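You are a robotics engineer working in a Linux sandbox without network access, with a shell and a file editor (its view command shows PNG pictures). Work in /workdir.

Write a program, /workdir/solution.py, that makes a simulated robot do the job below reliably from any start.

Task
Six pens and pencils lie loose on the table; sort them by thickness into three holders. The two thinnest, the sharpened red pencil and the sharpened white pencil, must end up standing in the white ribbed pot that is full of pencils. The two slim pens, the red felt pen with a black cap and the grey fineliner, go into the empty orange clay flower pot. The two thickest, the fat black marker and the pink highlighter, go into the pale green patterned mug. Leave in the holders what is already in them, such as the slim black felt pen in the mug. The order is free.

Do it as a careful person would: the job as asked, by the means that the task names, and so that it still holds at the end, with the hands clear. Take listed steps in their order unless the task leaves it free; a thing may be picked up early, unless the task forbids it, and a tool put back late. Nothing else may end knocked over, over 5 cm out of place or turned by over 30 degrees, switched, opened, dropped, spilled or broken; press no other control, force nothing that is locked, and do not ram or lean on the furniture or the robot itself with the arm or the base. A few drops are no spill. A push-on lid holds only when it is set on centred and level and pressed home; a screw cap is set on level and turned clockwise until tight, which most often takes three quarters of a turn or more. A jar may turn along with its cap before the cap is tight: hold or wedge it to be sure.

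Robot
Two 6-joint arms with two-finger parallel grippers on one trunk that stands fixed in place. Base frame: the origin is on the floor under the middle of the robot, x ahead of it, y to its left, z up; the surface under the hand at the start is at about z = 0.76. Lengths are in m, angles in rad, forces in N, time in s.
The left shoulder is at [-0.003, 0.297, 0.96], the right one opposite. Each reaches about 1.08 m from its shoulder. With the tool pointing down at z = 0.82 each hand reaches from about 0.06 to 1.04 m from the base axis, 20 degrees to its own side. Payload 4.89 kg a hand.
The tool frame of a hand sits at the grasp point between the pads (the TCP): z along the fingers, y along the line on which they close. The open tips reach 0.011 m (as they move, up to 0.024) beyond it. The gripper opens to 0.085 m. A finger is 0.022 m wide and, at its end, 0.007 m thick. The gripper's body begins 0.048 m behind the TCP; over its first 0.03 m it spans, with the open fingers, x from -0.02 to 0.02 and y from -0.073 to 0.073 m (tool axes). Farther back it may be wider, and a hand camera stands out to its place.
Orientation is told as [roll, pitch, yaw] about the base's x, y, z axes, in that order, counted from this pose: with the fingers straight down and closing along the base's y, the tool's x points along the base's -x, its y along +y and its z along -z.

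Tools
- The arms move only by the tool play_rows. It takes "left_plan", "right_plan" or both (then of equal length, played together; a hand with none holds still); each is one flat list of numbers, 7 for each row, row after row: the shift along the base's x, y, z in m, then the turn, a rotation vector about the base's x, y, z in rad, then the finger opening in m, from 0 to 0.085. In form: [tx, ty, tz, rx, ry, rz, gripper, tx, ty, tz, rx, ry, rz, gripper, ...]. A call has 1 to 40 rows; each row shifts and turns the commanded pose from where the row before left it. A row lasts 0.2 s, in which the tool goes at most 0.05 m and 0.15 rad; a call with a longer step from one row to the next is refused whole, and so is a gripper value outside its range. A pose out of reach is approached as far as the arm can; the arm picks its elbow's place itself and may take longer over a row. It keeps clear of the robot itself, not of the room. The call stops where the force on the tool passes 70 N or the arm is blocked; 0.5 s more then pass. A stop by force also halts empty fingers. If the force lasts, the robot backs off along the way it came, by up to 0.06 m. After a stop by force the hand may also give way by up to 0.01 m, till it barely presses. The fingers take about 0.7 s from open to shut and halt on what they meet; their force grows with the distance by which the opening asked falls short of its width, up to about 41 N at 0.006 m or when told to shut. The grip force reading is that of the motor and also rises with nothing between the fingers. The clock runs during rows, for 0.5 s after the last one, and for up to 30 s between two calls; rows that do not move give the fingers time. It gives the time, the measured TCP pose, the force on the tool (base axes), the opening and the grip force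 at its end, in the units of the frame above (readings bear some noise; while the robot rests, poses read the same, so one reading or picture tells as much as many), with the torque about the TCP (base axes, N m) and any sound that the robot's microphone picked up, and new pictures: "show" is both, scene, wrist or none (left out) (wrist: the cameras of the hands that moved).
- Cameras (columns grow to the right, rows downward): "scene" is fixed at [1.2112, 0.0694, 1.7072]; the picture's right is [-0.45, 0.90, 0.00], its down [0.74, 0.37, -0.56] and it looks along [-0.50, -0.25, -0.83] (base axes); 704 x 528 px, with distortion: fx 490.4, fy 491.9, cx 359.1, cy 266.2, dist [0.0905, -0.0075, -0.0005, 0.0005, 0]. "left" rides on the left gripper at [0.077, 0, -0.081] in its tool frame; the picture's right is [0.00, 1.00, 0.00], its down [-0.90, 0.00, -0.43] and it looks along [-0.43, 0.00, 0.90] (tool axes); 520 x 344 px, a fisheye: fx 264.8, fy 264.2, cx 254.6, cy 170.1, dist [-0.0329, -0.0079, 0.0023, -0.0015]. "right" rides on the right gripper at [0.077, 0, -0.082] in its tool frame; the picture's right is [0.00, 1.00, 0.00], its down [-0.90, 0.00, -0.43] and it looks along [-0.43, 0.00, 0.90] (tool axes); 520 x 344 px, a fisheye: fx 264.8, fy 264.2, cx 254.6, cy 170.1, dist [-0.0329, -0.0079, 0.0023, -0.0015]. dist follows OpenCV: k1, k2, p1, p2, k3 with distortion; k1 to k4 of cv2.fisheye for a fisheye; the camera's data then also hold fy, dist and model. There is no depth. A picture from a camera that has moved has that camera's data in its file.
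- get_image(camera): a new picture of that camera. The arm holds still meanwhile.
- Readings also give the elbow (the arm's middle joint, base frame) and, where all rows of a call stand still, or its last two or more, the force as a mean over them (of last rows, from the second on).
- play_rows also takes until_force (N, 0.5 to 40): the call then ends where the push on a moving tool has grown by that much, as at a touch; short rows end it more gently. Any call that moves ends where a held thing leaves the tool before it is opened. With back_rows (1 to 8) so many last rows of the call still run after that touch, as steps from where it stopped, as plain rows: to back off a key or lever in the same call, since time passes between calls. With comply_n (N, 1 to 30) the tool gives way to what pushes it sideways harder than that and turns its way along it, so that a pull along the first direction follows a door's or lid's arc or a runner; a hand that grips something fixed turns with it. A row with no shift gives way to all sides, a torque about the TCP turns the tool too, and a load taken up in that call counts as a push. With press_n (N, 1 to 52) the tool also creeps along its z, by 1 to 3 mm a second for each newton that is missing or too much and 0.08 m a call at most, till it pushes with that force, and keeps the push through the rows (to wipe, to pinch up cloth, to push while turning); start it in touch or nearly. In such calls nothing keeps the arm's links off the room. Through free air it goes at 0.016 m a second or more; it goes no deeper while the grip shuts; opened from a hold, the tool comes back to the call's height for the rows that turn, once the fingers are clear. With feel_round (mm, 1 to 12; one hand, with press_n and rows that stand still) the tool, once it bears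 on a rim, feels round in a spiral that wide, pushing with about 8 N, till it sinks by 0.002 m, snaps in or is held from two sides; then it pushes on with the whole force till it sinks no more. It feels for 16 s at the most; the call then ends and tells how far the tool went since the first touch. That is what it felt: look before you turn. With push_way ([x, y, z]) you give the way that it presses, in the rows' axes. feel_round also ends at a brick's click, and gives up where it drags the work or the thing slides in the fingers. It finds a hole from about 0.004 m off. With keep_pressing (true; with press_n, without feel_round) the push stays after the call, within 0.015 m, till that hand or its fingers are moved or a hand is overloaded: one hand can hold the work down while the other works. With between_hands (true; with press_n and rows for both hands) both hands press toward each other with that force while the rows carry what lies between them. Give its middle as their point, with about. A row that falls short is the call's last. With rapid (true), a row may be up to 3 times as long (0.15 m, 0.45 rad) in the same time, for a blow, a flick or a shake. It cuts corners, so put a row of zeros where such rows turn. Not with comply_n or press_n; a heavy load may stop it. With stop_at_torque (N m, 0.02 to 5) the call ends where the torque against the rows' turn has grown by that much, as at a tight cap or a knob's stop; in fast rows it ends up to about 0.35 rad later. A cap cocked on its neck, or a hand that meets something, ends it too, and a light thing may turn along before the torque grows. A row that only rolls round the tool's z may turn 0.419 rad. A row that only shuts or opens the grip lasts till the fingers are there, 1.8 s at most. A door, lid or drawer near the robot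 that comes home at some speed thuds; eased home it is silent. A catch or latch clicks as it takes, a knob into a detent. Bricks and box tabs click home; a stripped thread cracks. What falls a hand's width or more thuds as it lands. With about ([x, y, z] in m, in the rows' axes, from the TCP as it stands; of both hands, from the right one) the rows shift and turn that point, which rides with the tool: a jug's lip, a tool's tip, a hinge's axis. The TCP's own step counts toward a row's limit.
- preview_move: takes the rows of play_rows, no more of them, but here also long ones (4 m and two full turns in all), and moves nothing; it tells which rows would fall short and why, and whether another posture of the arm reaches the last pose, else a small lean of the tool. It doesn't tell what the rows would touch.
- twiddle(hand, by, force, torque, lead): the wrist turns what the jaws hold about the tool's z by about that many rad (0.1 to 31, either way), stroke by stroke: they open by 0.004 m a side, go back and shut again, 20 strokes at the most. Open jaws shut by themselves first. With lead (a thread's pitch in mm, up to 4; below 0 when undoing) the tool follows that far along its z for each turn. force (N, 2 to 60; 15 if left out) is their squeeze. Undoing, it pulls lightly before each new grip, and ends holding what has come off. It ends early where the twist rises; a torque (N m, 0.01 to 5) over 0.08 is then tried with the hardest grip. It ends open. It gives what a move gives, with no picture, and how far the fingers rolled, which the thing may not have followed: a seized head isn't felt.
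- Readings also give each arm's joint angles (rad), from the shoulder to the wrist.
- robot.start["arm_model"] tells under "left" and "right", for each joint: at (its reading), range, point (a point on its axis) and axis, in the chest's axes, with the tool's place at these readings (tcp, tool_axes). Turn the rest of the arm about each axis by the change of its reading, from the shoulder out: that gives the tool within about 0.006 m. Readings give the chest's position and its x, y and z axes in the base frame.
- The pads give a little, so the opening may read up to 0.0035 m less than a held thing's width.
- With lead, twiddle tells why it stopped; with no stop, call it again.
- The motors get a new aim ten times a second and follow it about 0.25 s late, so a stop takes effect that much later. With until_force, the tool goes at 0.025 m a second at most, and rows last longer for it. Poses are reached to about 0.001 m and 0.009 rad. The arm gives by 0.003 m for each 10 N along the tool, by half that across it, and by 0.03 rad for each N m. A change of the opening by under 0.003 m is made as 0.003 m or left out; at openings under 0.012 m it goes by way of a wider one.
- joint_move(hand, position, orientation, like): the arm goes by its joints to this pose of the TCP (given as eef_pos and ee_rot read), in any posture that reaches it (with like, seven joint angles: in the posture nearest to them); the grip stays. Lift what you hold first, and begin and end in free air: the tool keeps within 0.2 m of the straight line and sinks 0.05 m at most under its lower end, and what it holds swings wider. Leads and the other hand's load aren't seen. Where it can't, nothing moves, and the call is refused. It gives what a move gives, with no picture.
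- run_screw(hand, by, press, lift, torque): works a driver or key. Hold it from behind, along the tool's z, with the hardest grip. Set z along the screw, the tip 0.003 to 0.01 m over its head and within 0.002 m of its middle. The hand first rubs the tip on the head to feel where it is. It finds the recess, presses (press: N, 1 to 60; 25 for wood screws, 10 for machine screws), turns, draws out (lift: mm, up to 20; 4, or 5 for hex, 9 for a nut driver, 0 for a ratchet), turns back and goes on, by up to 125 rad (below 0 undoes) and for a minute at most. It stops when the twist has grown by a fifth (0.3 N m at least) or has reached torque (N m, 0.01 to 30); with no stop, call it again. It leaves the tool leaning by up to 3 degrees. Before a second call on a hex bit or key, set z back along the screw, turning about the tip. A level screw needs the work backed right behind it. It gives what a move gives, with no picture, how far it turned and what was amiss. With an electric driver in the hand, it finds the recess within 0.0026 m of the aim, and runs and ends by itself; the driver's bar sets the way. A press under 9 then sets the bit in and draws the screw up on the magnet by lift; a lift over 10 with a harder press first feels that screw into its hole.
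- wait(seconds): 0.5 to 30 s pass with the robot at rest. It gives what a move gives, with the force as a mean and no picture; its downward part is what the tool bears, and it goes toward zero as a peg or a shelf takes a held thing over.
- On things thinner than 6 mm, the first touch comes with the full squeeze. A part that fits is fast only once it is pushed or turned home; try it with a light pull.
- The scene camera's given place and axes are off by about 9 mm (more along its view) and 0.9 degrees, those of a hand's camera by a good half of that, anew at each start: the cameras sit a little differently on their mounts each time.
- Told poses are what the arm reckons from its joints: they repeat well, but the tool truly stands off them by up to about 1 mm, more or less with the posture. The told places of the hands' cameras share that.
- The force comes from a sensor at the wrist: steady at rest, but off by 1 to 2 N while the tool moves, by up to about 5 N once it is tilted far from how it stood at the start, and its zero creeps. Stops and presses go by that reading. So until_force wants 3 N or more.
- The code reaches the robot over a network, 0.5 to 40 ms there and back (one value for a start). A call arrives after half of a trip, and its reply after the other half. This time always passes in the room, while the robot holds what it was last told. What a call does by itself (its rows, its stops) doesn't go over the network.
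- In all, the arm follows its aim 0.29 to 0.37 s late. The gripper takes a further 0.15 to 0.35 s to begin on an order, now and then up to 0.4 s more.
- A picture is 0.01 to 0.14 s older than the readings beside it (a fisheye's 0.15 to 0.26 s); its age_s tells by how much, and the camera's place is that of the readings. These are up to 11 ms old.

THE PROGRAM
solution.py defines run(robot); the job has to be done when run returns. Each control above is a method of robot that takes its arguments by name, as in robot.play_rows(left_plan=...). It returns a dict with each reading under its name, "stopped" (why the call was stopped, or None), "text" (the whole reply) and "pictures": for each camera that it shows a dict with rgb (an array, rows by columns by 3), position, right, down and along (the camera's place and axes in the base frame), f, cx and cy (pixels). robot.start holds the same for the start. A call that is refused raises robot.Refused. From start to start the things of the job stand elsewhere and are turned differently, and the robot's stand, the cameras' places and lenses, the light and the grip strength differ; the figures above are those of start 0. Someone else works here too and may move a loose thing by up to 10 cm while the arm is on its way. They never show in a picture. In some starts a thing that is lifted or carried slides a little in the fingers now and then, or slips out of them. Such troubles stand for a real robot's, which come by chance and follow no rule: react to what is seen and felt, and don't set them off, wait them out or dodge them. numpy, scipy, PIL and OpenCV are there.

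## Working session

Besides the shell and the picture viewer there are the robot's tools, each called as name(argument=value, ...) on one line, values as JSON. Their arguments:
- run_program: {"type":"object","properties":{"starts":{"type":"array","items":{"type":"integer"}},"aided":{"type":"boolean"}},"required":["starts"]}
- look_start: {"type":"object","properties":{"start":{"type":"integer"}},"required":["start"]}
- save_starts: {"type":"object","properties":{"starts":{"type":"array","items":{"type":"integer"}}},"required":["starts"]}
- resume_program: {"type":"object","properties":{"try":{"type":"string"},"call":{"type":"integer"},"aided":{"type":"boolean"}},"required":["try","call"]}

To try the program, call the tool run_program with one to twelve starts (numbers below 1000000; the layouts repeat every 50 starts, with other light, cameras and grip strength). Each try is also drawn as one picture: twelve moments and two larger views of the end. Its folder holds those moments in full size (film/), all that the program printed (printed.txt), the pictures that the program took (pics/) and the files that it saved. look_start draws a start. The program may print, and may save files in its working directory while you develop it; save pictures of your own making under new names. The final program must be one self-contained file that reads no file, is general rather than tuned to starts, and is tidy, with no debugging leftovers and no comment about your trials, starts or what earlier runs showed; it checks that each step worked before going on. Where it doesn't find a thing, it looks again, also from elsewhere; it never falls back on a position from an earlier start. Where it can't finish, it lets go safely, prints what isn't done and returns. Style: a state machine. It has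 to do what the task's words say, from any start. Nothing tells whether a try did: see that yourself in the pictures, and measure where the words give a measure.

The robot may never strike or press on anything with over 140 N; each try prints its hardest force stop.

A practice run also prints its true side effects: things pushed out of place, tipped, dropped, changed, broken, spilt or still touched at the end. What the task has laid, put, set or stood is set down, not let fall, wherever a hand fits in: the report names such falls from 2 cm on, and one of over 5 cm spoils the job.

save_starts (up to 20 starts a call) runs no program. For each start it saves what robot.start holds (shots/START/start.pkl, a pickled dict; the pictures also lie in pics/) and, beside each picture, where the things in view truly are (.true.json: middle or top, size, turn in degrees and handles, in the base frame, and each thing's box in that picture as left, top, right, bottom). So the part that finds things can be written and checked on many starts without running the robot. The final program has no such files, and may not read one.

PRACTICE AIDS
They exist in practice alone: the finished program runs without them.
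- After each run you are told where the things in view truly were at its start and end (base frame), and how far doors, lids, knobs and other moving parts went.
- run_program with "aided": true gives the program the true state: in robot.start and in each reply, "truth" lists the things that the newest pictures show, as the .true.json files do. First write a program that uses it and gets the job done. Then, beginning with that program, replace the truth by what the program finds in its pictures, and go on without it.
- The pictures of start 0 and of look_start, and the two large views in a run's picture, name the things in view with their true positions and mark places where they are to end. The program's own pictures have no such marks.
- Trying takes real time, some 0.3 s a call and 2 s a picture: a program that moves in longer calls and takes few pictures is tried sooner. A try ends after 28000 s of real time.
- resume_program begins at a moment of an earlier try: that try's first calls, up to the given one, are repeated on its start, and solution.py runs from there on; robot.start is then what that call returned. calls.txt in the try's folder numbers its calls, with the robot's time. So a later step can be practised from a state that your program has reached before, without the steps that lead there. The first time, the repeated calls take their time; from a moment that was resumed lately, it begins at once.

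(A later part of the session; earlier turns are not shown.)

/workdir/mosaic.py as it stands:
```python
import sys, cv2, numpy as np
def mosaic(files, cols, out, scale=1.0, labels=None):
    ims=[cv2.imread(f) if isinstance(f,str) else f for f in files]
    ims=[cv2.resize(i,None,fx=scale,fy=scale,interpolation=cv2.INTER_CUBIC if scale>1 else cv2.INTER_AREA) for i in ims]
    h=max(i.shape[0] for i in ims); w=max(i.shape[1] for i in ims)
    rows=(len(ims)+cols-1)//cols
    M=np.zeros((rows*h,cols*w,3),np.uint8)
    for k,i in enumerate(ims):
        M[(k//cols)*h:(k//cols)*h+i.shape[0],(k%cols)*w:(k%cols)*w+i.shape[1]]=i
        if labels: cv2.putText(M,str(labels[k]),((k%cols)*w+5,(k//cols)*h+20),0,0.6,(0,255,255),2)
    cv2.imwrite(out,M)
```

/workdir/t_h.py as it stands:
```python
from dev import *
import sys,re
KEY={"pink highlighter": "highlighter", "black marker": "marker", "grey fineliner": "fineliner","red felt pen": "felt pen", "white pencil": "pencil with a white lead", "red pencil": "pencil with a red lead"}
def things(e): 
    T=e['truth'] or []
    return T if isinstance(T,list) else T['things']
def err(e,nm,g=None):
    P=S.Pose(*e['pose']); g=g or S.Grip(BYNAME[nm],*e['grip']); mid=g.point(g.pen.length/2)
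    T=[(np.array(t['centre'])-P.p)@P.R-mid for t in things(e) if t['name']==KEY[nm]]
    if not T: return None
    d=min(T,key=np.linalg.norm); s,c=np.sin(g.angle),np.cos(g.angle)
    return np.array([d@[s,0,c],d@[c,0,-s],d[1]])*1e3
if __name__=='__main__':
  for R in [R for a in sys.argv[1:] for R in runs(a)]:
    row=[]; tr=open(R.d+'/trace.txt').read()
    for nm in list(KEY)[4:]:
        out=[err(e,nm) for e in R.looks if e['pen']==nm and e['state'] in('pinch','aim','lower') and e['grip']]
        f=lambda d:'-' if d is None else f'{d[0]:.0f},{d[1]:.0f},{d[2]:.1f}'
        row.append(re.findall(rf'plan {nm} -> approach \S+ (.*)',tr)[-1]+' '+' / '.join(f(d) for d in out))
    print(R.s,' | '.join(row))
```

```bash
cd /workdir; cat src/h_job.py
```

```text
# ---------------------------------------------------------------------------------- the job

# Hand poses from which the table is surveyed: x, y, pitch and yaw (degrees), all at one height.
SURVEY_HEIGHT = 1.08
SURVEY = {"left": [(0.70, 0.20, 0, 20), (0.70, 0.48, 0, -20), (0.42, 0.22, 18, 0), (0.40, 0.52, 18, 0)],
          "right": [(0.72, -0.45, 0, 20), (0.74, -0.18, 0, -20), (0.42, -0.10, 18, 0), (0.40, -0.42, 18, 0)]}
# Changes to all of them, for looking again from elsewhere when something was not found.
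SURVEY_CHANGES = [(0.0, 0.0, 0, 0), (0.16, -0.1, 0, 15), (0.12, 0.13, 0, -15), (-0.06, 0.0, 10, 0)]
# Azimuth (from the robot's side) and tilt, in degrees, of the views into a holder.
SIGHTS = [(0, 20), (120, 16), (240, 16)]
SIGHTS_IF_CROWDED = [(0, 20), (90, 18), (0, 3), (180, 18), (270, 18)]

MAX_TRIES = 5               # for each pen
MAX_STEPS = 250
LIKELY, CERTAIN = 0.35, 0.7     # matches of a lying pen
RIM_SEEN = 0.33


def parking(hand):
    return Pose.of([0.35, 0.6 * SIDE[hand], 1.1], [0.0, 0.0, 0.0])


class Job:
    """The state machine: each state is a method that does one step, checks it and returns the next.

    survey -> choose -> plan -> approach -> pinch -> sight -> carry -> aim -> lower -> release -> confirm -> choose
    A step that fails leads to recover. When no pen is left to try, a last survey leads to finish.
    """

    def __init__(self, robot):
        self.robot, self.body = robot, Body(robot)
        self.cameras = {}
        self.stands, self.contents, self.misses = {}, {}, defaultdict(list)
        self.lying, self.maps = {}, {}
        self.placed, self.sighted_twice, self.failed_picks = set(), set(), []
        self.tries, self.failed_surveys, self.table_checked = Counter(), 0, False
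        self.hand = self.pen = self.pick = self.grasp = self.grip = self.likeness = self.berth = None

    def run(self):
        state = self.survey
        for _ in range(MAX_STEPS):
            if state == self.finish:
                break
            state = self.step(state)
        if self.holds_pen():
            self.step(self.put_back)
        self.step(self.finish)
        for pen in PENS:
            if pen not in self.placed:
                print(f"Not done: the {pen.name} was not seen standing in the {pen.holder.name}.")

    def step(self, state):
        try:
            return state()
        except (Blocked, self.robot.Refused) as trouble:
            print(f"Trouble in {state.__name__}: {trouble}")
            return self.recover

    # ------------------------------------------------------------------------------ moving and holding

    def columns(self, but=None):
        return [(*xy, radius, TABLE_Z + height) for stand, xy in self.stands.items() if stand is not but
                for radius, height in stand.outline]

    def go(self, pose):
        self.body.travel(self.hand, pose, self.columns())

    def go_to_first(self, poses):
        """Goes to the first of the poses that has a free way to it; gives its number, or None."""
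        for number, pose in enumerate(poses):
            way = self.body.route(self.hand, pose, self.columns())
            if way is not None:
                self.body.move(self.hand, way, 0.045 if self.grip is None else 0.035)
                return number
        return None

    def rise(self, by, stride=0.03):
        self.body.move(self.hand, [self.body.pose(self.hand).shifted(by * UP)], stride)

    def use(self, hand):
        """Makes this the working hand; the one that worked so far goes out of the way."""
        if self.hand not in (None, hand):
            self.go(parking(self.hand))
        self.hand = hand

    def holds_pen(self):
        return self.grip is not None and abs(self.body.width(self.hand) - 2 * self.pen.radius) < 0.003

    def note_grip(self, grip):
        self.grip = grip
        self.body.load[self.hand] = NO_LOAD if grip is None else grip.balls

    def let_go(self, opening):
        self.note_grip(None)
        self.body.set_fingers(self.hand, opening)

    # ------------------------------------------------------------------------------ looking

    def blinds(self):
        return [(*xy, stand.body[0], TABLE_Z + stand.body[1]) for stand, xy in self.stands.items()]

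    def look(self):
        picture = self.robot.get_image(camera=self.hand)["pictures"][self.hand]
        return View(picture, self.body.width(self.hand), self.cameras.get(self.hand, Camera()),
                    self.body.load[self.hand])

    def views_of_table(self):
        """The working hand's views of its half of the table; the first ones also calibrate its camera."""
        views, change = [], SURVEY_CHANGES[self.failed_surveys % len(SURVEY_CHANGES)]
        for x, y, pitch, yaw in np.add(SURVEY[self.hand], change):
            if self.go_to_first([Pose.of([x, y, SURVEY_HEIGHT], np.radians([0, pitch, yaw]))]) is not None:
                if self.body.opening[self.hand] < WIDE_OPEN:
                    self.body.set_fingers(self.hand, WIDE_OPEN)
                views.append(self.look())
        if self.hand not in self.cameras:
            views.append(View(self.robot.start["pictures"][self.hand], WIDE_OPEN, Camera()))
            self.cameras[self.hand] = calibrate(views)
            views = [View(view.picture, view.opening, self.cameras[self.hand]) for view in views]
        return views

    def view_into(self, holder, sight=None):
        """A close view down into a holder: from about that azimuth and tilt, or on the way to the berth."""
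        xy, arm = self.stands[holder], self.body.arms[self.hand]
        home = np.arctan2(*(arm.base[:2] - xy)[::-1])
        sides = grid(home + np.radians(np.arange(0, 360, 30.0)), np.radians([5.0, 13.0, 20.0, 28.0])).reshape(-1, 2)
        aim = [-0.22, 0.0 if self.grip is None else 0.3, 1.0]
        poses, outward, cost = camera_poses(on_table(xy, 0.07), leaning(*sides.T), (0.25, 0.29, 0.34, 0.38), aim)
        angles = arm.solve(poses)[0]

        def motion(pose):
            return np.linalg.norm(angles - arm.solve(Pose.stack([pose]))[0], axis=1)

        if sight is None:
            cost = cost + 0.1 * (motion(self.body.pose(self.hand)) ** 2 + motion(self.berth.entry(self.grip)) ** 2)
        else:
            wanted = leaning(home + np.radians(sight[0]), np.radians(sight[1]))
            cost = cost + np.linalg.norm(outward - wanted, axis=1) + 0.03 * motion(self.body.pose(self.hand))
        wherever_it_is = (*xy, 0.16, TABLE_Z + holder.top - 0.01)
        clear = np.flatnonzero(self.body.clearance(self.hand, poses, self.columns() + [wherever_it_is]) > 0.025)
        if self.go_to_first(poses[i] for i in clear[np.argsort(cost[clear])[:8]]) is None:
            return None
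        return self.look()

    def examine(self, holder):
        """Measures where a holder stands and what is in it; gives the views, or None if it is not there."""
        before = self.contents.pop(holder, None)
        for _ in range(3):
            sights = SIGHTS_IF_CROWDED if holder is PENCIL_POT else SIGHTS
            views = [view for view in (self.view_into(holder, sight) for sight in sights) if view]
            xy = find_stand(holder, views[-2:], self.stands, self.stands[holder])
            if xy is None or rim_scores(holder, views[-2:], xy[None])[0] < RIM_SEEN:
                break
            shift, self.stands[holder] = np.linalg.norm(xy - self.stands[holder]), xy
            if shift < 0.025 and all(rim_scores(holder, [view], xy[None])[0] > 0.7 * RIM_SEEN for view in views):
                self.stands[holder] = fit_rim(holder, views, xy, 0.004)[0]
                self.contents[holder] = Contents(holder, self.stands[holder], views, before)
                return views
        self.misses[holder].append(self.stands[holder])
        return None

    def still_stands(self, holder, view):
        xy, rim = fit_rim(holder, [view], self.stands[holder], 0.014)
        return rim > RIM_SEEN and np.linalg.norm(xy - self.stands[holder]) < 0.005

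    def find_near(self, views, xy):
        """Looks for the current pen round a point and notes where it lies; tells whether it is there."""
        table = TableMap(views, self.blinds(), xy - 0.22, xy + 0.22)
        lying = table.find(self.pen, CERTAIN, self.lying.pop(self.pen, None))
        if lying:
            self.lying[self.pen], self.maps[self.pen] = lying, table
        return lying is not None

    def follow_grip(self, view):
        """Measures how the pen now sits in the fingers; tells whether it could be made out there."""
        if not self.holds_pen():
            raise Blocked(f"the {self.pen.name} left the fingers")
        grip, match = self.likeness.refit(view)
        if match > 0.4:
            self.note_grip(grip)
        return match > 0.4

    # ------------------------------------------------------------------------------ planning

    def berths(self, hand, grip, lines):
        holder = self.pen.holder
        return plan_berths(self.body, hand, grip, self.stands[holder], self.contents[holder], lines,
                           self.columns(but=holder))

    def best_way(self, hand):
        """The pick and the berth that together suit this hand best, or None."""
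        pen = self.pen
        lines, berths, least, best = free_lines(pen, self.contents[pen.holder]), {}, np.inf, None
        for cost, pick in plan_picks(self.body, hand, pen, self.lying[pen], self.maps[pen], self.columns(),
                                     self.failed_picks):
            if cost + lines[2][0] > least:
                break
            if pick.grip not in berths:
                berths[pick.grip] = self.berths(hand, pick.grip, lines)
            for berth in berths[pick.grip][:1]:
                if cost + berth.cost < least:
                    least, best = cost + berth.cost, (pick, berth)
        return best

    # ------------------------------------------------------------------------------ states

    def survey(self):
        """Finds the stands and the loose pens in views of the whole table; a pen that lies there is not placed."""
        views = []
        for hand in sorted(SIDE, key=lambda name: name != (self.hand or "left")):
            self.use(hand)
            views += self.views_of_table()
        found = {holder: self.stands[holder] for holder in self.contents}
        for stand in (PLANT, CLAY_POT, PENCIL_POT, MUG):
            if stand not in found:
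                xy = find_stand(stand, views, found, misses=self.misses[stand])
                found.update({} if xy is None else {stand: xy})
        self.stands.update(found)
        table = TableMap(views, self.blinds())
        self.lying = {pen: lying for pen in PENS if (lying := table.find(pen, CERTAIN if pen in self.placed else LIKELY))}
        self.maps = dict.fromkeys(self.lying, table)
        self.placed -= set(self.lying)
        complete = all(pen in self.placed or (pen in self.lying and pen.holder in found) for pen in PENS)
        self.failed_surveys = 0 if complete else self.failed_surveys + 1
        self.table_checked = True
        return self.choose

    def choose(self):
        """Takes on the next pen, and makes sure that its holder has been looked into."""
        left = [pen for pen in PENS if pen not in self.placed and self.tries[pen] < MAX_TRIES]
        known = [pen for pen in left if pen in self.lying and pen.holder in self.stands]
        if not left:
            return self.finish if self.table_checked else self.survey
        if not known:
            self.tries.update(left)
            return self.survey
        self.pen = known[0]
        self.tries[self.pen] += 1
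        self.use("left" if self.stands[self.pen.holder][1] > 0.05 else "right")
        if self.pen.holder not in self.contents and self.examine(self.pen.holder) is None:
            return self.survey
        return self.plan

    def plan(self):
        for hand in (self.hand, OTHER[self.hand]):
            way = self.best_way(hand)
            if way is not None:
                self.pick, self.berth = way
                self.use(hand)
                return self.approach
        del self.contents[self.pen.holder]
        raise Blocked(f"neither hand can take the {self.pen.name} to the {self.pen.holder.name}")

    def approach(self):
        """Comes down to the pen in two stages, looking for it anew at each."""
        self.body.opening[self.hand] = self.pick.opening
        self.go(self.pick.pose(self.lying[self.pen]).shifted(LOOK_HEIGHT * UP))
        for height in (0.025, 0.02):
            before = self.lying[self.pen]
            if not self.find_near([self.look()], before.xy):
                raise Blocked(f"the {self.pen.name} is not where it was")
            if not self.lying[self.pen].close_to(before):
                self.rise(max(self.pick.pose(before).p[2] + LOOK_HEIGHT - self.body.pose(self.hand).p[2], 0.0))
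                return self.plan
            self.grasp = self.pick.pose(self.lying[self.pen])
            self.body.move(self.hand, [self.grasp.shifted(height * UP)], 0.03)
        return self.pinch

    def pinch(self):
        """Feels for the table, shuts the fingers just above it and lifts the pen."""
        touched, short = self.body.feel(self.hand, self.grasp, -UP, 0.004)
        if not touched or short > 0.004:
            raise Blocked("the fingers did not find the table beside the pen")
        self.rise(TIP_GAP + 0.0007)
        self.body.set_fingers(self.hand, 0.0)
        self.note_grip(self.pick.grip)
        if not self.holds_pen():
            self.note_grip(None)
            raise Blocked(f"the fingers missed the {self.pen.name}")
        del self.lying[self.pen]
        self.table_checked = False
        self.likeness = Likeness(self.look(), self.grip)
        self.rise(0.06, 0.02)
        if not self.holds_pen():
            raise Blocked(f"the {self.pen.name} did not come along")
        return self.sight

    def sight(self):
        """Checks from above that the holder still stands where it was examined."""
        holder = self.pen.holder
        view = self.view_into(holder)
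        if view is None:
            raise Blocked(f"no way to look into the {holder.name}")
        if not self.follow_grip(view):
            return self.put_back
        if not self.still_stands(holder, view):
            del self.contents[holder]
            if self.examine(holder) is None:
                return self.put_back
        return self.carry

    def carry(self):
        """Stands the pen upright over the best berth that can be reached."""
        berths = self.berths(self.hand, self.grip, free_lines(self.pen, self.contents[self.pen.holder]))
        number = self.go_to_first(berth.entry(self.grip) for berth in berths)
        if number is None:
            return self.put_back
        self.berth = berths[number]
        return self.aim

    def aim(self):
        """Puts the pen, as it really sits in the fingers, on the berth's line."""
        holder, tip, view = self.pen.holder, self.grip.tip, self.look()
        if not self.follow_grip(view):
            return self.put_back
        if holder is not PENCIL_POT and self.pen not in self.sighted_twice and not self.still_stands(holder, view):
            self.sighted_twice.add(self.pen)
            return self.sight
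        if np.linalg.norm(self.grip.tip - tip) > 0.012:
            return self.carry
        self.body.move(self.hand, [self.berth.entry(self.grip)])
        return self.lower

    def lower(self):
        """Lets the pen down until it touches the holder's floor."""
        holder, berth = self.pen.holder, self.berth
        _, short = self.body.feel(self.hand, berth.pose(self.grip), -berth.up, 0.012)
        if self.holds_pen() and short < 0.02:
            return self.release
        self.contents[holder].felt_at(berth.foot + short * berth.up - on_table(self.stands[holder]))
        self.body.move(self.hand, [berth.entry(self.grip)], 0.015)
        raise Blocked(f"the {self.pen.name} did not reach the holder's floor")

    def release(self):
        grip = self.grip
        self.let_go(release_opening(self.pen))
        self.body.move(self.hand, [self.berth.pose(grip, 0.045)], 0.008)
        self.body.move(self.hand, [self.berth.entry(grip)], 0.03)
        return self.confirm

    def confirm(self):
        """The pen is placed if it shows in the holder and does not lie beside it."""
        holder = self.pen.holder
        views = self.examine(holder)
        if views is not None and not self.find_near(views, self.stands[holder]) \
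                and self.contents[holder].newcomer(self.pen) > 0.45:
            self.placed.add(self.pen)
        return self.choose

    def put_back(self):
        """Lays the pen down where it was taken."""
        self.failed_picks.append(self.pick)
        self.go(self.grasp.shifted((self.grip.reach + 0.02) * UP))
        self.body.feel(self.hand, self.grasp, -UP, 0.004)
        self.let_go(self.pick.opening)
        self.rise(LOOK_HEIGHT)
        self.find_near([self.look()], self.grasp.p[:2])
        return self.choose

    def recover(self):
        """After a step has failed: tries again with the pen in hand, or frees the hand and looks for the pen."""
        if self.holds_pen():
            self.tries[self.pen] += 1
            if self.tries[self.pen] > MAX_TRIES + 2:
                return self.finish
            return self.sight if self.tries[self.pen] < MAX_TRIES and self.pen.holder in self.contents else self.put_back
        slipped = self.grip is not None
        self.failed_picks += [self.pick] if self.pick and not slipped else []
        self.let_go(max(self.body.width(self.hand), 0.03))
        self.rise(np.clip(TABLE_Z + 0.15 - self.body.pose(self.hand).p[2], 0.0, LOOK_HEIGHT))
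        if self.pen is not None and self.find_near([self.look()], self.body.pose(self.hand).p[:2]):
            return self.choose
        return self.confirm if slipped else self.survey

    def finish(self):
        self.go(parking(self.hand))


def run(robot):
    Job(robot).run()
```

```bash
cd /workdir; cat t_pen2.py; cat dev.py; cat ed.py
```

```text
from t_stand import *
from t_h import KEY
def cand(M,pen):
    return sorted((S.fit_pen(pen,M.views,M.blinds,g) for g in M.guesses(pen)),key=lambda l:-l.score)
def crop(M,l,pen):
    v=min((v for v in M.views if v.sees(S.on_table(l.xy)[None],M.blinds)[0]),key=lambda v:v.footprint(S.on_table(l.xy)),default=M.views[0])
    a=S.heading(l.azimuth); b=np.cross(S.UP,a); g=S.grid(np.arange(-.025,.025,.0006),np.arange(-.11,.11,.0006))
    im=np.ascontiguousarray(v.sample(v.rgb,S.on_table(l.xy,pen.radius)+g[...,:1]*b+g[...,1:]*a)[...,::-1].astype(np.uint8)); cv2.putText(im,f'{l.score:.2f}',(2,14),0,.5,(255,0,255),1); return im
if __name__=='__main__':
  T={p.name:[] for p in S.PENS}; F={p.name:[] for p in S.PENS}; only=os.environ.get('P')
  for R in [R for a in sys.argv[1:] for R in runs(a)]:
    SS=surveys(R)
    for k,L in enumerate(SS):
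        if L[0]['width']<.08 or 0<k<len(SS)-1 or len(L)<6: continue
        M=S.TableMap([R.view(e) for e in L],blinds(stands(R.s%50)))
        for pen in S.PENS:
            if only and only not in pen.name: continue
            c,_=truepen(R.s%50,KEY[pen.name]); C=cand(M,pen); ok=[l for l in C if np.linalg.norm(l.xy-c[:2])<.02]; bad=[l for l in C if np.linalg.norm(l.xy-c[:2])>.07]
            if k==0: T[pen.name].append((ok[0].score,R.s,crop(M,ok[0],pen)) if ok else (0,R.s,None))
            if bad: F[pen.name].append((bad[0].score,R.s,crop(M,bad[0],pen)))
  ims=[]
  for nm in T:
    if not T[nm]: continue
    t=sorted(T[nm],key=lambda x:x[0]); f=sorted(F[nm],key=lambda x:-x[0])
    print(nm,'true',[(round(a,2),b) for a,b,_ in t[:5]].__repr__().replace('np.float64','').replace('np.float32',''),'false',[(round(float(a),2),b) for a,b,_ in f[:5]])
    for part in (t,f): ims+=[x[2] if x[2] is not None else np.zeros((84,367,3),np.uint8) for x in (part+[(0,0,None)]*4)[:4]]
  mosaic(ims,4,'v/x.png',1)
import pickle, glob, numpy as np, cv2, time, sys, types
np.set_printoptions(precision=4,suppress=True,linewidth=170)
def load(*parts):
    m=types.ModuleType('sol'); sys.modules['sol']=m
    src=''.join(open(f).read() for f in sorted(glob.glob('/workdir/src/[a-h]_*.py')))
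    open('/tmp/sol.py','w').write(src)
    exec(compile(src,'/tmp/sol.py','exec'),m.__dict__); return m
S=load()
LOGS=sorted(glob.glob('/workdir/runs/00[67]_start*/log.pkl'),key=lambda f:int(f.split('start')[1].split('/')[0]))
def getlog(f): return pickle.load(open(f,'rb'))
def num(f): return int(f.split('start')[1].split('/')[0])
from mosaic import mosaic
import os
MOUNTS=pickle.load(open('/workdir/cams.pkl','rb')) if os.path.exists('/workdir/cams.pkl') else {}
LEN={'pencil with a red lead':.176,'pencil with a white lead':.133,'highlighter':.094,'marker':.126,'fineliner':.12,'felt pen':.12}
def truepen(s,name):
    import json
    for c in ['scene','left','right']:
        for t in json.load(open(f'/workdir/shots/{s}/pics/000_{c}.true.json'))['things']:
            if t['name']==name and t['centre'][2]<0.78:
                if 'pencil' in name: a=S.heading(np.radians(t['yaw'])); c=np.array(t['centre'])
                else: a=S.heading(np.radians(t['yaw']+90)); c=np.array(t['centre'])-a*(LEN[name]-t['size'][2])/2
                return c,a
def trueholders(s):
    from truth import truth
    T=truth(s); t=T['mug with a seedling pattern']; st=np.array(T['round wooden stand']['centre'][:2])
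    return {'mug':np.array(t['centre'][:2])-0.018*S.heading(np.radians(t['yaw']))[:2],'clay':np.array(T['new clay pot']['centre'][:2]),'pot':st+[-0.036,0.241],'plant':st}
def views(f,pred):
    return [S.View(e['pic'],e['width'],S.Camera(*MOUNTS[num(f),e['hand']])) for e in getlog(f) if e['hand']!='scene' and pred(e)]
PEN={'pencil with a red lead':5,'pencil with a white lead':4,'highlighter':0,'marker':1,'fineliner':2,'felt pen':3}

def stands(s):
    H=trueholders(s); return {S.MUG:H['mug'],S.CLAY_POT:H['clay'],S.PENCIL_POT:H['pot'],S.PLANT:H['plant']}
def blinds(st): return [(*xy,k.body[0],.76+k.body[1]) for k,xy in st.items()]
def columns(st,but=None): return [(*xy,r,.76+h) for k,xy in st.items() if k is not but for r,h in k.outline]
class Fake:
    def __init__(self,s): self.start=pickle.load(open(f'/workdir/shots/{s}/start.pkl','rb'))
class Run:
    def __init__(self,d):
        self.d=d; D=pickle.load(open(d+'/dev.pkl','rb')); self.looks,self.calls,self.cams=D['looks'],D['calls'],D['cams']; self.s=int(d.split('start')[1])
        for e,f in zip(self.looks,[f for f in sorted(glob.glob(d+'/pics/*.png'),key=lambda f:int(os.path.basename(f).split('_')[0])) if '/000_' not in f]): e['file']=f
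    def view(self,e,load=True):
        p=dict(e['pic']); p['rgb']=cv2.imread(e['file'])[...,::-1].copy()
        return S.View(p,e['width'],S.Camera(*self.cams[e['hand']]),e['load'] if load else ())
    def stands(self,e): return {k:e['stands'][k.name] for k in (S.PLANT,S.MUG,S.CLAY_POT,S.PENCIL_POT) if k.name in e['stands']}
BYNAME={p.name:p for p in S.PENS}
def runs(pat): return [Run(d) for d in sorted(glob.glob('/workdir/runs/'+pat)) if os.path.exists(d+'/dev.pkl')]
def bgr(v): return np.ascontiguousarray(v.picture['rgb'][...,::-1])
RECAL=pickle.load(open('/workdir/recal.pkl','rb')) if os.path.exists('/workdir/recal.pkl') and not os.environ.get('OLDCAL') else {}
_runs=runs
def runs(pat):
    out=_runs(pat)
    for R in out:
        for h in R.cams: R.cams[h]=RECAL.get((R.d,h),R.cams[h])
    return out
def sub(f,*pairs):
    s=open(f).read()
    for a,b in pairs:
        assert s.count(a)==1,(f,a,s.count(a)); s=s.replace(a,b)
    open(f,'w').write(s)
```

```bash
cd /workdir; cat src/b_arm.py src/c_view.py
```

```text
# ---------------------------------------------------------------------------------- the arms

FINGERTIP_CORNER = np.array([-0.011, 0.0, 0.024])
LENS = np.array([0.077, 0.0, -0.081])
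LENS_AXES = np.array([[0.0, 1.0, 0.0], [-0.902, 0.0, -0.431], [-0.431, 0.0, 0.902]]).T


def hand_balls(opening):
    """The hand as balls in the tool frame: rows of x, y, z and radius."""
    half = opening / 2
    finger = [(x, half + 0.005, z, 0.005) for x in (-0.007, 0.007) for z in (0.019, 0.008)]
    finger += [(x, half + 0.009, z, 0.008) for x in (-0.005, 0.005) for z in (0.004, -0.008)]
    finger += [(0.0, half + 0.012, -0.024, 0.015), (0.0, half + 0.026, -0.036, 0.014),
               (0.0, 0.6 * half + 0.037, -0.056, 0.016), (0.0, 0.056, -0.080, 0.018),
               (0.0, 0.5 * half + 0.010, -0.056, 0.020), (0.0, 0.042, -0.098, 0.024)]
    finger = np.array(finger)
    body = [(0.0, 0.0, z, 0.041) for z in (-0.108, -0.14, -0.175, -0.21)]
    camera = [(0.084, 0.0, -0.094, 0.028), (0.052, 0.0, -0.112, 0.022)]
    return np.vstack([finger, finger * [1, -1, 1, 1], body, camera])


class Arm:
    """Closed-form kinematics of one arm, in the posture family that it starts in."""

    def __init__(self, model, chest):
        joints = [0, 1, 3, 4, 5, 6]
        points = np.array(model["point"])[joints] + chest
        axes = np.array(model["axis"])[joints]
        tool = Pose(np.array(model["tcp"]) + chest, np.array(model["tool_axes"]).T)
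        normal, along = axes[1], tool.R[:, 2]

        def in_plane(v):
            return np.linalg.norm(v - normal * (v @ normal))

        self.limits = np.array(model["range"])[joints]
        self.base = points[0]
        self.upper, self.fore = in_plane(points[2] - points[1]), in_plane(points[3] - points[2])
        self.hand = (tool.p - points[4]) @ along
        wrist = tool.p - self.hand * along
        self.offset, self.link = (wrist - self.base) @ normal, in_plane(wrist - points[3])
        self.signs = np.sign([axes[0] @ UP, 1.0, axes[2] @ normal, axes[3] @ normal,
                              axes[4] @ np.cross(along, normal), axes[5] @ along])
        self.zero = np.zeros(6)
        self.zero = np.array(model["at"])[joints] - self.solve(Pose.stack([tool]))[0][0]

    def solve(self, poses):
        """For each pose: joint angles, the slack to the nearest limit (rad) and balls round the links."""
        along = poses.R[:, :, 2]
        wrist = poses.p - self.hand * along
        out = wrist - self.base
        swing = np.arctan2(out[:, 1], out[:, 0])
        swing -= np.arcsin(np.clip(self.offset / np.hypot(out[:, 0], out[:, 1]), -1, 1))
        ahead = heading(swing)
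        normal = np.cross(UP, ahead)
        link = unit(np.cross(along, normal))
        knuckle = wrist - self.link * link
        fore_end = knuckle - self.offset * normal
        reach, rise = dot(fore_end - self.base, ahead), fore_end[:, 2] - self.base[2]
        bend = (reach ** 2 + rise ** 2 - self.upper ** 2 - self.fore ** 2) / (2 * self.upper * self.fore)
        elbow = np.arccos(np.clip(bend, -1, 1))
        shoulder = np.arctan2(reach, rise) - np.arctan2(self.fore * np.sin(elbow),
                                                        self.upper + self.fore * np.cos(elbow))
        pitch = np.arctan2(-link[:, 2], dot(link, ahead))
        sideways = np.arcsin(np.clip(dot(along, normal), -1, 1))
        roll = np.arctan2(dot(poses.R[:, :, 1], link), -dot(poses.R[:, :, 0], link))
        angles = self.zero + self.signs * np.stack(
            [swing, shoulder, elbow, pitch - shoulder - elbow, sideways, roll], 1)
        slack = np.minimum(angles - self.limits[:, 0], self.limits[:, 1] - angles).min(1)
        slack = np.minimum.reduce([slack, elbow - 0.22, 1.25 - np.abs(sideways)])
        elbow_at = self.base + self.upper * leaning(swing, shoulder)
        centres = [wrist, wrist - 0.03 * along, (wrist + knuckle) / 2, knuckle, knuckle - 0.03 * link,
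                   (knuckle + fore_end) / 2]
        centres += [fore_end + share * (elbow_at - fore_end) for share in (0.0, 0.2, 0.4, 0.7, 1.0)]
        return angles, slack, np.stack(centres, 1)

    def line(self, start, end, shares):
        """Poses along a straight move; the hand twists the way round that its last joint allows."""
        (tilt0, twist0), (tilt1, twist1) = start.tilt_and_twist(), end.tilt_and_twist()
        change = np.diff(self.solve(Pose.stack([start, end]))[0], axis=0)[0] * self.signs
        twist = change[0] - change[5]
        twist += wrap(twist1 - twist0 - twist)
        s = np.asarray(shares)[:, None]
        turn = Rotation.from_rotvec(tilt0 + s * (tilt1 - tilt0)) * Rotation.from_rotvec((twist0 + s * twist) * UP)
        return Pose(start.p + s * (end.p - start.p), turn.as_matrix() @ FINGERS_DOWN)

    def steps(self, start, end, stride, turn=0.14):
        """The same line cut into steps of at most that length and turn, the start included."""
        probe = self.line(start, end, np.linspace(0, 1, 9))
        count = max(np.linalg.norm(end.p - start.p) / stride,
                    8 * np.linalg.norm(turns_between(probe), axis=1).max() / turn)
        return self.line(start, end, np.linspace(0, 1, int(count) + 2))


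def turns_between(poses):
    return Rotation.from_matrix(poses.R[1:] @ np.swapaxes(poses.R[:-1], 1, 2)).as_rotvec()


LINK_RADIUS = 0.055
NO_LOAD = np.zeros((0, 4))


def column_gap(points, radii, columns):
    """Gap of balls to the nearest of some upright cylinders, given as x, y, radius and top."""
    gap = np.full(points.shape[:-1], 1.0)
    for x, y, radius, top in columns:
        side, above = np.hypot(points[..., 0] - x, points[..., 1] - y) - radius, points[..., 2] - top
        outside = np.hypot(np.maximum(side, 0), np.maximum(above, 0))
        gap = np.minimum(gap, outside + np.minimum(np.maximum(side, above), 0) - radii)
    return gap


class Blocked(Exception):
    """A move has no free way, or did not arrive."""


class Body:
    """Moves the robot and keeps its latest readings."""

    def __init__(self, robot):
        self.robot = robot
        self.reading = robot.start
        chest = np.array(robot.start["chest position"])
        self.arms = {hand: Arm(robot.start["arm_model"][hand], chest) for hand in SIDE}
        self.opening = {hand: WIDE_OPEN for hand in SIDE}
        self.load = {hand: NO_LOAD for hand in SIDE}
        self.own_columns = [(*arm.base[:2], 0.09, arm.base[2] + 0.07) for arm in self.arms.values()]
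        self.own_columns.append((chest[0], chest[1], 0.06, 2.0))
        self.plinth_edge = self.arms["left"].base[::2] + [0.13, -0.14]      # x and z

    def pose(self, hand):
        return Pose.of(self.reading[hand + "_eef_pos"], self.reading[hand + "_ee_rot"])

    def width(self, hand):
        return self.reading[hand + "_width"]

    def balls(self, hand, poses, opening=None, load=None):
        """Centres and radii of hand, load and links at the poses, and the joints' slack."""
        opening = self.width(hand) if opening is None else opening
        shape = np.vstack([hand_balls(opening), self.load[hand] if load is None else load])
        _, slack, links = self.arms[hand].solve(poses)
        centres = np.concatenate([poses.carry(shape[:, :3]), links], 1)
        return centres, np.r_[shape[:, 3], np.full(links.shape[1], LINK_RADIUS)], slack

    def clearance(self, hand, poses, columns, opening=None, load=None, table=True):
        """The smallest gap to the room at each pose; -1 where the arm does not reach it."""
        centres, radii, slack = self.balls(hand, poses, opening, load)
        gap = column_gap(centres, radii, columns).min(1)
        gap = np.minimum(gap, column_gap(centres[:, :-4], radii[:-4], self.own_columns).min(1))
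        off_plinth = np.linalg.norm(np.maximum(centres[..., ::2] - self.plinth_edge, 0), axis=-1)
        gap = np.minimum(gap, (off_plinth - radii).min(1))
        if table:
            gap = np.minimum(gap, (centres[..., 2] - radii).min(1) - TABLE_Z)
        return np.where(slack > 0.015, gap, -1.0)

    def gap_to_other_arm(self, hand, poses):
        centres, radii, _ = self.balls(hand, poses)
        others, other_radii, _ = self.balls(OTHER[hand], Pose.stack([self.pose(OTHER[hand])]))
        apart = np.linalg.norm(centres[:, ::3, None] - others[0, ::2], axis=-1)
        return (apart - radii[::3, None] - other_radii[::2]).min((1, 2)) - 0.04

    def route(self, hand, goal, columns):
        """Corners of the shortest of a few ways to the goal that stays clear; None if there is none."""
        arm, start = self.arms[hand], self.pose(hand)
        ends = self.clearance(hand, Pose.stack([start, goal]), columns)
        if ends[1] < -0.5:
            return None
        home = arm.base + 0.45 * unit((start.p + goal.p) / 2 * [1, 1, 0] - arm.base * [1, 1, 0])
        ways = [[goal]]
        for rise in (0.0, 0.05, 0.1, 0.16, 0.24):
            level = max(start.p[2], goal.p[2]) + rise
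            first, last = (q.shifted(UP * (level - q.p[2])) for q in (start, goal))
            inner = [Pose(np.r_[home[:2], level], q.R) for q in (start, goal)]
            ways += [[first, goal], [last, goal], [first, last, goal], [inner[1], goal], [inner[0], goal],
                     [first, inner[1], last, goal], [first, *inner, last, goal], [*inner, goal]]
        ways.sort(key=lambda way: sum(np.linalg.norm(b.p - a.p) + 0.02 for a, b in zip([start] + way, way)))
        for margin, way in product((0.04, 0.015), ways):
            legs = [arm.steps(a, b, 0.025, 0.1) for a, b in zip([start] + way, way)]
            poses = Pose(np.concatenate([leg.p for leg in legs]), np.concatenate([leg.R for leg in legs]))
            gone = np.cumsum(np.r_[0, np.linalg.norm(np.diff(poses.p, axis=0), axis=1)])
            wanted = np.minimum.reduce([np.full(len(gone), margin), ends[0] - 0.003 + 0.3 * gone,
                                        ends[1] - 0.003 + 0.3 * (gone[-1] - gone)])
            if (self.clearance(hand, poses, columns) >= wanted).all() \
                    and (self.gap_to_other_arm(hand, poses[1:]) > 0).all():
                return way
        return None

    def rows(self, hand, way, stride):
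        legs = [self.arms[hand].steps(a, b, stride) for a, b in zip(way, way[1:])]
        return np.vstack([np.c_[np.diff(leg.p, axis=0), turns_between(leg)] for leg in legs])

    def play(self, hand, rows, **options):
        """Plays rows of shifts and turns; tells whether all of them ran."""
        rows = np.c_[rows, np.full(len(rows), self.opening[hand])]
        for part in np.array_split(rows, -(-len(rows) // 40)):
            self.reading = self.robot.play_rows(**{hand + "_plan": part.ravel().tolist()}, **options)
            if self.reading["stopped"]:
                return False
        return True

    def move(self, hand, way, stride=0.045):
        """Goes through the poses and comes to rest at the last one."""
        ran = self.play(hand, np.vstack([self.rows(hand, [self.pose(hand)] + way, stride), np.zeros((1, 6))]))
        here = self.pose(hand)
        turn = np.linalg.norm(turns_between(Pose.stack([here, way[-1]])))
        if not ran or np.linalg.norm(here.p - way[-1].p) > 0.012 or turn > 0.08:
            raise Blocked(self.reading["stopped"] or "the arm fell short")

    def travel(self, hand, goal, columns, stride=0.045):
        way = self.route(hand, goal, columns)
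        if way is None:
            raise Blocked("no free way")
        self.move(hand, way, stride)

    def feel(self, hand, target, way, past):
        """Creeps along a direction to a pose, and a little past it, until the tool meets something.

        Tells whether it met anything, and how far short of the pose it ended.
        """
        near, end = target.shifted(-0.006 * way), target.shifted(past * way)
        rows = np.vstack([self.rows(hand, [self.pose(hand), near], 0.005), self.rows(hand, [near, end], 0.0015)])
        touched = not self.play(hand, rows, until_force=3.0)
        return touched, (target.p - self.pose(hand).p) @ way

    def set_fingers(self, hand, opening):
        self.opening[hand] = float(np.clip(opening, 0.0, WIDE_OPEN))
        self.play(hand, np.zeros((1, 6)))


# ---------------------------------------------------------------------------------- pictures

@dataclass
class Camera:
    """What is learnt about a hand camera: its error on the mount, and the table's tint in it."""
    mount: np.ndarray = field(default_factory=lambda: np.zeros(6))
    tint: np.ndarray = field(default_factory=lambda: np.zeros(2))


class View:
    """One picture of a hand camera, with the geometry to look things up in it."""

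    def __init__(self, picture, opening, camera, load=()):
        self.rgb = np.asarray(picture["rgb"], np.float32)
        self.picture, self.opening, self.load = picture, opening, load
        self.focal = np.array([picture["f"], picture["fy"]])
        self.centre = np.array([picture["cx"], picture["cy"]])
        self.dist = np.asarray(picture["dist"], float)
        self.told = Pose(np.asarray(picture["position"], float),
                         np.stack([picture[axis] for axis in ("right", "down", "along")], 1))
        self.tool = Pose(self.told.p - self.told.R @ LENS_AXES.T @ LENS, self.told.R @ LENS_AXES.T)
        self.remount(camera.mount)
        self.usable = self.unobstructed()
        red, green, blue = np.moveaxis(np.log(cv2.GaussianBlur(self.rgb, (0, 0), 0.6) + 8), 2, 0)
        rows, cols = self.usable.shape
        spots = self.ground(grid(np.arange(0, cols, 4), np.arange(0, rows, 4)).swapaxes(0, 1))
        table = (self.usable[::4, ::4] > 0) & (np.abs(spots[..., :2] - [0.7, 0.0]) < [0.5, 0.8]).all(-1)
        level = np.percentile(green[::4, ::4][table] if table.sum() > 200 else green, 65)
        self.table_pixels = self.rgb[::4, ::4][table & (np.abs(green[::4, ::4] - level) < 0.25)]
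        # Log brightness, red over green and blue over green, each counted from the table's.
        self.shades = np.stack([green - level, red - green - camera.tint[0], blue - green - camera.tint[1]],
                               -1).astype(np.float32)

    def remount(self, mount):
        self.origin = self.told.p + self.told.R @ mount[:3]
        self.axes = self.told.R @ Rotation.from_rotvec(mount[3:]).as_matrix()

    def fisheye_radius(self, angle):
        return angle * np.polyval([*self.dist[3::-1], 1.0], angle ** 2)

    def project(self, points):
        """Pixels of points of the base frame; far outside for those out of the camera's sight."""
        local = (points - self.origin) @ self.axes
        off = np.hypot(local[..., 0], local[..., 1])
        angle = np.arctan2(off, local[..., 2])
        flat = local[..., :2] * (self.fisheye_radius(angle) / np.maximum(off, 1e-9))[..., None]
        return np.where((angle < 1.35)[..., None], flat * self.focal + self.centre, -1e4)

    def rays(self, pixels):
        """Directions in the base frame that a hand camera sees at these pixels."""
        flat = (pixels - self.centre) / self.focal
        angles = np.linspace(0, 1.35, 300)
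        angle = np.interp(np.linalg.norm(flat, axis=-1), self.fisheye_radius(angles), angles)[..., None]
        return np.concatenate([unit(flat) * np.sin(angle), np.cos(angle)], -1) @ self.axes.T

    def ground(self, pixels, height=0.0):
        rays = self.rays(pixels)
        return self.origin + rays * ((TABLE_Z + height - self.origin[2]) / np.minimum(rays[..., 2:], -1e-3))

    def unobstructed(self):
        """1 for pixels that show the room; 0 for the lens's dark corners, the fingers and their load."""
        rows, cols = self.rgb.shape[:2]
        v, u = np.mgrid[:rows, :cols]
        mask = ((np.hypot(u - self.centre[0], v - self.centre[1]) < self.focal[0]) & (v < 0.9 * rows))
        mask = mask.astype(np.uint8)
        half = self.opening / 2
        tip = 0.024 - 0.013 * (self.opening / WIDE_OPEN) ** 2
        sections = [(tip + 0.002, half - 0.001, half + 0.016), (tip - 0.04, half - 0.001, half + 0.022),
                    (tip - 0.052, half - 0.004, half + 0.042), (-0.075, 0.5 * half - 0.004, 0.085)]
        solids = [[(x, side * y, z) for z, *ys in pair for y in ys for x in (-0.015, 0.015)]
                  for side, pair in product((-1, 1), zip(sections, sections[1:]))]
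        solids += [[ball[:3] + (ball[3] + 0.003) * step for step in np.r_[np.eye(3), -np.eye(3)]]
                   for ball in self.load]
        for corners in solids:
            outline = self.project(self.tool.carry(np.array(corners)))
            cv2.fillConvexPoly(mask, cv2.convexHull(outline[outline[:, 0] > -1e3].astype(np.int32)), 0)
        return mask.astype(np.float32)

    def sample(self, image, points):
        """Values of a layer of this picture where the points are seen; 0 outside it."""
        pixels = self.project(points).astype(np.float32).reshape(-1, 2)
        padded = np.resize(pixels, (-(-len(pixels) // 1024), 1024, 2))
        values = cv2.remap(image, padded, None, cv2.INTER_LINEAR).reshape(-1, *image.shape[2:])
        return values[:len(pixels)].reshape(points.shape[:-1] + image.shape[2:])

    def frames(self, points):
        """Which points fall inside the picture, whatever hides them."""
        return (np.abs(self.project(points) - self.centre) < self.centre - 3).all(-1)

    def sees(self, points, columns=()):
        """Which points are in the picture and not hidden by one of the upright cylinders."""
        seen = self.sample(self.usable, points) > 0.99
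        ray = self.origin - points
        for x, y, radius, top in columns:
            to_axis = np.array([x, y]) - points[..., :2]
            share = dot(to_axis, ray[..., :2]) / np.maximum(dot(ray[..., :2], ray[..., :2]), 1e-9)
            share = np.clip(share, 0.0, np.clip((top - points[..., 2]) / ray[..., 2], 0.0, 1.0))
            seen &= np.linalg.norm(to_axis - share[..., None] * ray[..., :2], axis=-1) > radius
        return seen

    def footprint(self, points):
        """About how many metres of the table one pixel covers at these points."""
        ray = points - self.origin
        length = np.linalg.norm(ray, axis=-1)
        return length / self.focal[0] / np.sqrt(np.abs(ray[..., 2]) / length)


def match_table_marks(views, cell=0.0015, patch=10, search=11):
    """Finds marks on the table in pairs of views: rows of both views' numbers and both pixels."""
    origins = np.array([view.origin[:2] for view in views])
    low, high = origins.min(0) - 0.25, origins.max(0) + 0.35
    points = on_table(grid(np.arange(low[0], high[0], cell), np.arange(low[1], high[1], cell)))
    maps = []
    for view in views:
        grey = view.sample(view.rgb.mean(2), points)
        sharp = view.sees(points) & (view.footprint(points) < 2.2 * cell)
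        inner = cv2.erode(sharp.astype(np.uint8), np.ones((2 * (patch + search) + 3,) * 2, np.uint8),
                          borderValue=0)
        maps.append((cv2.GaussianBlur(grey, (0, 0), 1.0) - cv2.GaussianBlur(grey, (0, 0), 8.0), inner))
    found = []
    for a, b in product(range(len(views)), repeat=2):
        if a >= b:
            continue
        marks = cv2.goodFeaturesToTrack(np.clip(maps[a][0], -25, 25), 120, 0.01, 12,
                                        mask=maps[a][1] & maps[b][1], blockSize=9)
        for j, i in [] if marks is None else marks[:, 0].astype(int):
            wide = patch + search
            fit = cv2.matchTemplate(maps[b][0][i - wide:i + wide + 1, j - wide:j + wide + 1],
                                    maps[a][0][i - patch:i + patch + 1, j - patch:j + patch + 1],
                                    cv2.TM_CCOEFF_NORMED)
            r, c = np.unravel_index(fit.argmax(), fit.shape)
            if fit[r, c] > 0.7 and 0 < min(r, c) and max(r, c) < 2 * search:
                shift = np.array([r + peak_offset(fit[r - 1:r + 2, c]), c + peak_offset(fit[r, c - 1:c + 2])])
                other = points[i, j] + np.r_[(shift - search) * cell, 0.0]
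                found.append([a, b, *views[a].project(points[i, j]), *views[b].project(other)])
    return np.array(found).reshape(-1, 6)


def peak_offset(three):
    return 0.5 * (three[0] - three[2]) / min(three[0] - 2 * three[1] + three[2], -1e-9)


def finger_edges(opening):
    """Points, in the tool frame, on the edges that the open fingers show against the table."""
    y = opening / 2 - 0.0004
    edge = [(0.0098, y + out, 0.0085) for out in (0.002, 0.005)] + [(x, y, 0.0085) for x in (0.007, 0.0, -0.007)]
    edge = np.array(edge + [(-0.0098, y, z) for z in (0.003, -0.008, -0.019)])
    return np.vstack([edge, edge * [1, -1, 1]])


def calibrate(views):
    """Finds a camera's shift and turn on its mount: its views must agree on the table, and fit the fingers."""
    spread = np.array([0.003, 0.003, 0.012, 0.007, 0.007, 0.007])
    fingers = np.max([view.shades[..., 0] for view in views], 0) < -0.39
    off_edge = ndimage.distance_transform_edt(~fingers) - ndimage.distance_transform_edt(fingers)
    off_edge = ndimage.gaussian_filter(off_edge - 0.5 * np.sign(off_edge), 1.0)

    def residuals(scaled, pairs, noise, trust):
        spots = np.zeros((2, len(pairs), 2))
        for number, view in enumerate(views):
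            view.remount(scaled * spread)
            for side in (0, 1):
                rows = pairs[:, side] == number
                spots[side, rows] = view.ground(pairs[rows, 2 + 2 * side:4 + 2 * side])[:, :2]
        apart = (spots[0] - spots[1]).ravel() / noise
        edges = views[0].project(views[0].tool.carry(finger_edges(views[0].opening)))
        return np.r_[0.5 * np.sign(apart) * np.sqrt(np.log1p(apart ** 2)), scaled,
                     trust * np.arcsinh(ndimage.map_coordinates(off_edge, edges.T[::-1], order=1))]

    def marks(scaled):
        for view in views:
            view.remount(scaled * spread)
        return match_table_marks(views)

    scaled = max((least_squares(residuals, depth * np.eye(6)[2], args=(np.zeros((0, 6)), 1.0, 1.0)).x
                  for depth in (0.0, -2.0, 2.0)), key=lambda guess: len(marks(guess)))
    for _ in range(2):
        pairs = marks(scaled)
        for noise, trust in ((0.003, 0.5), (0.0015, 1.0), (0.0008, 2.0)):
            scaled = least_squares(residuals, scaled, args=(pairs, noise, trust)).x
    table = np.concatenate([view.table_pixels for view in views])
    table = np.log(table[table.max(1) <= max(250, np.percentile(table.max(1), 5))] + 8)
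    return Camera(scaled * spread, np.median(table[:, ::2] - table[:, 1:2], axis=0))
```

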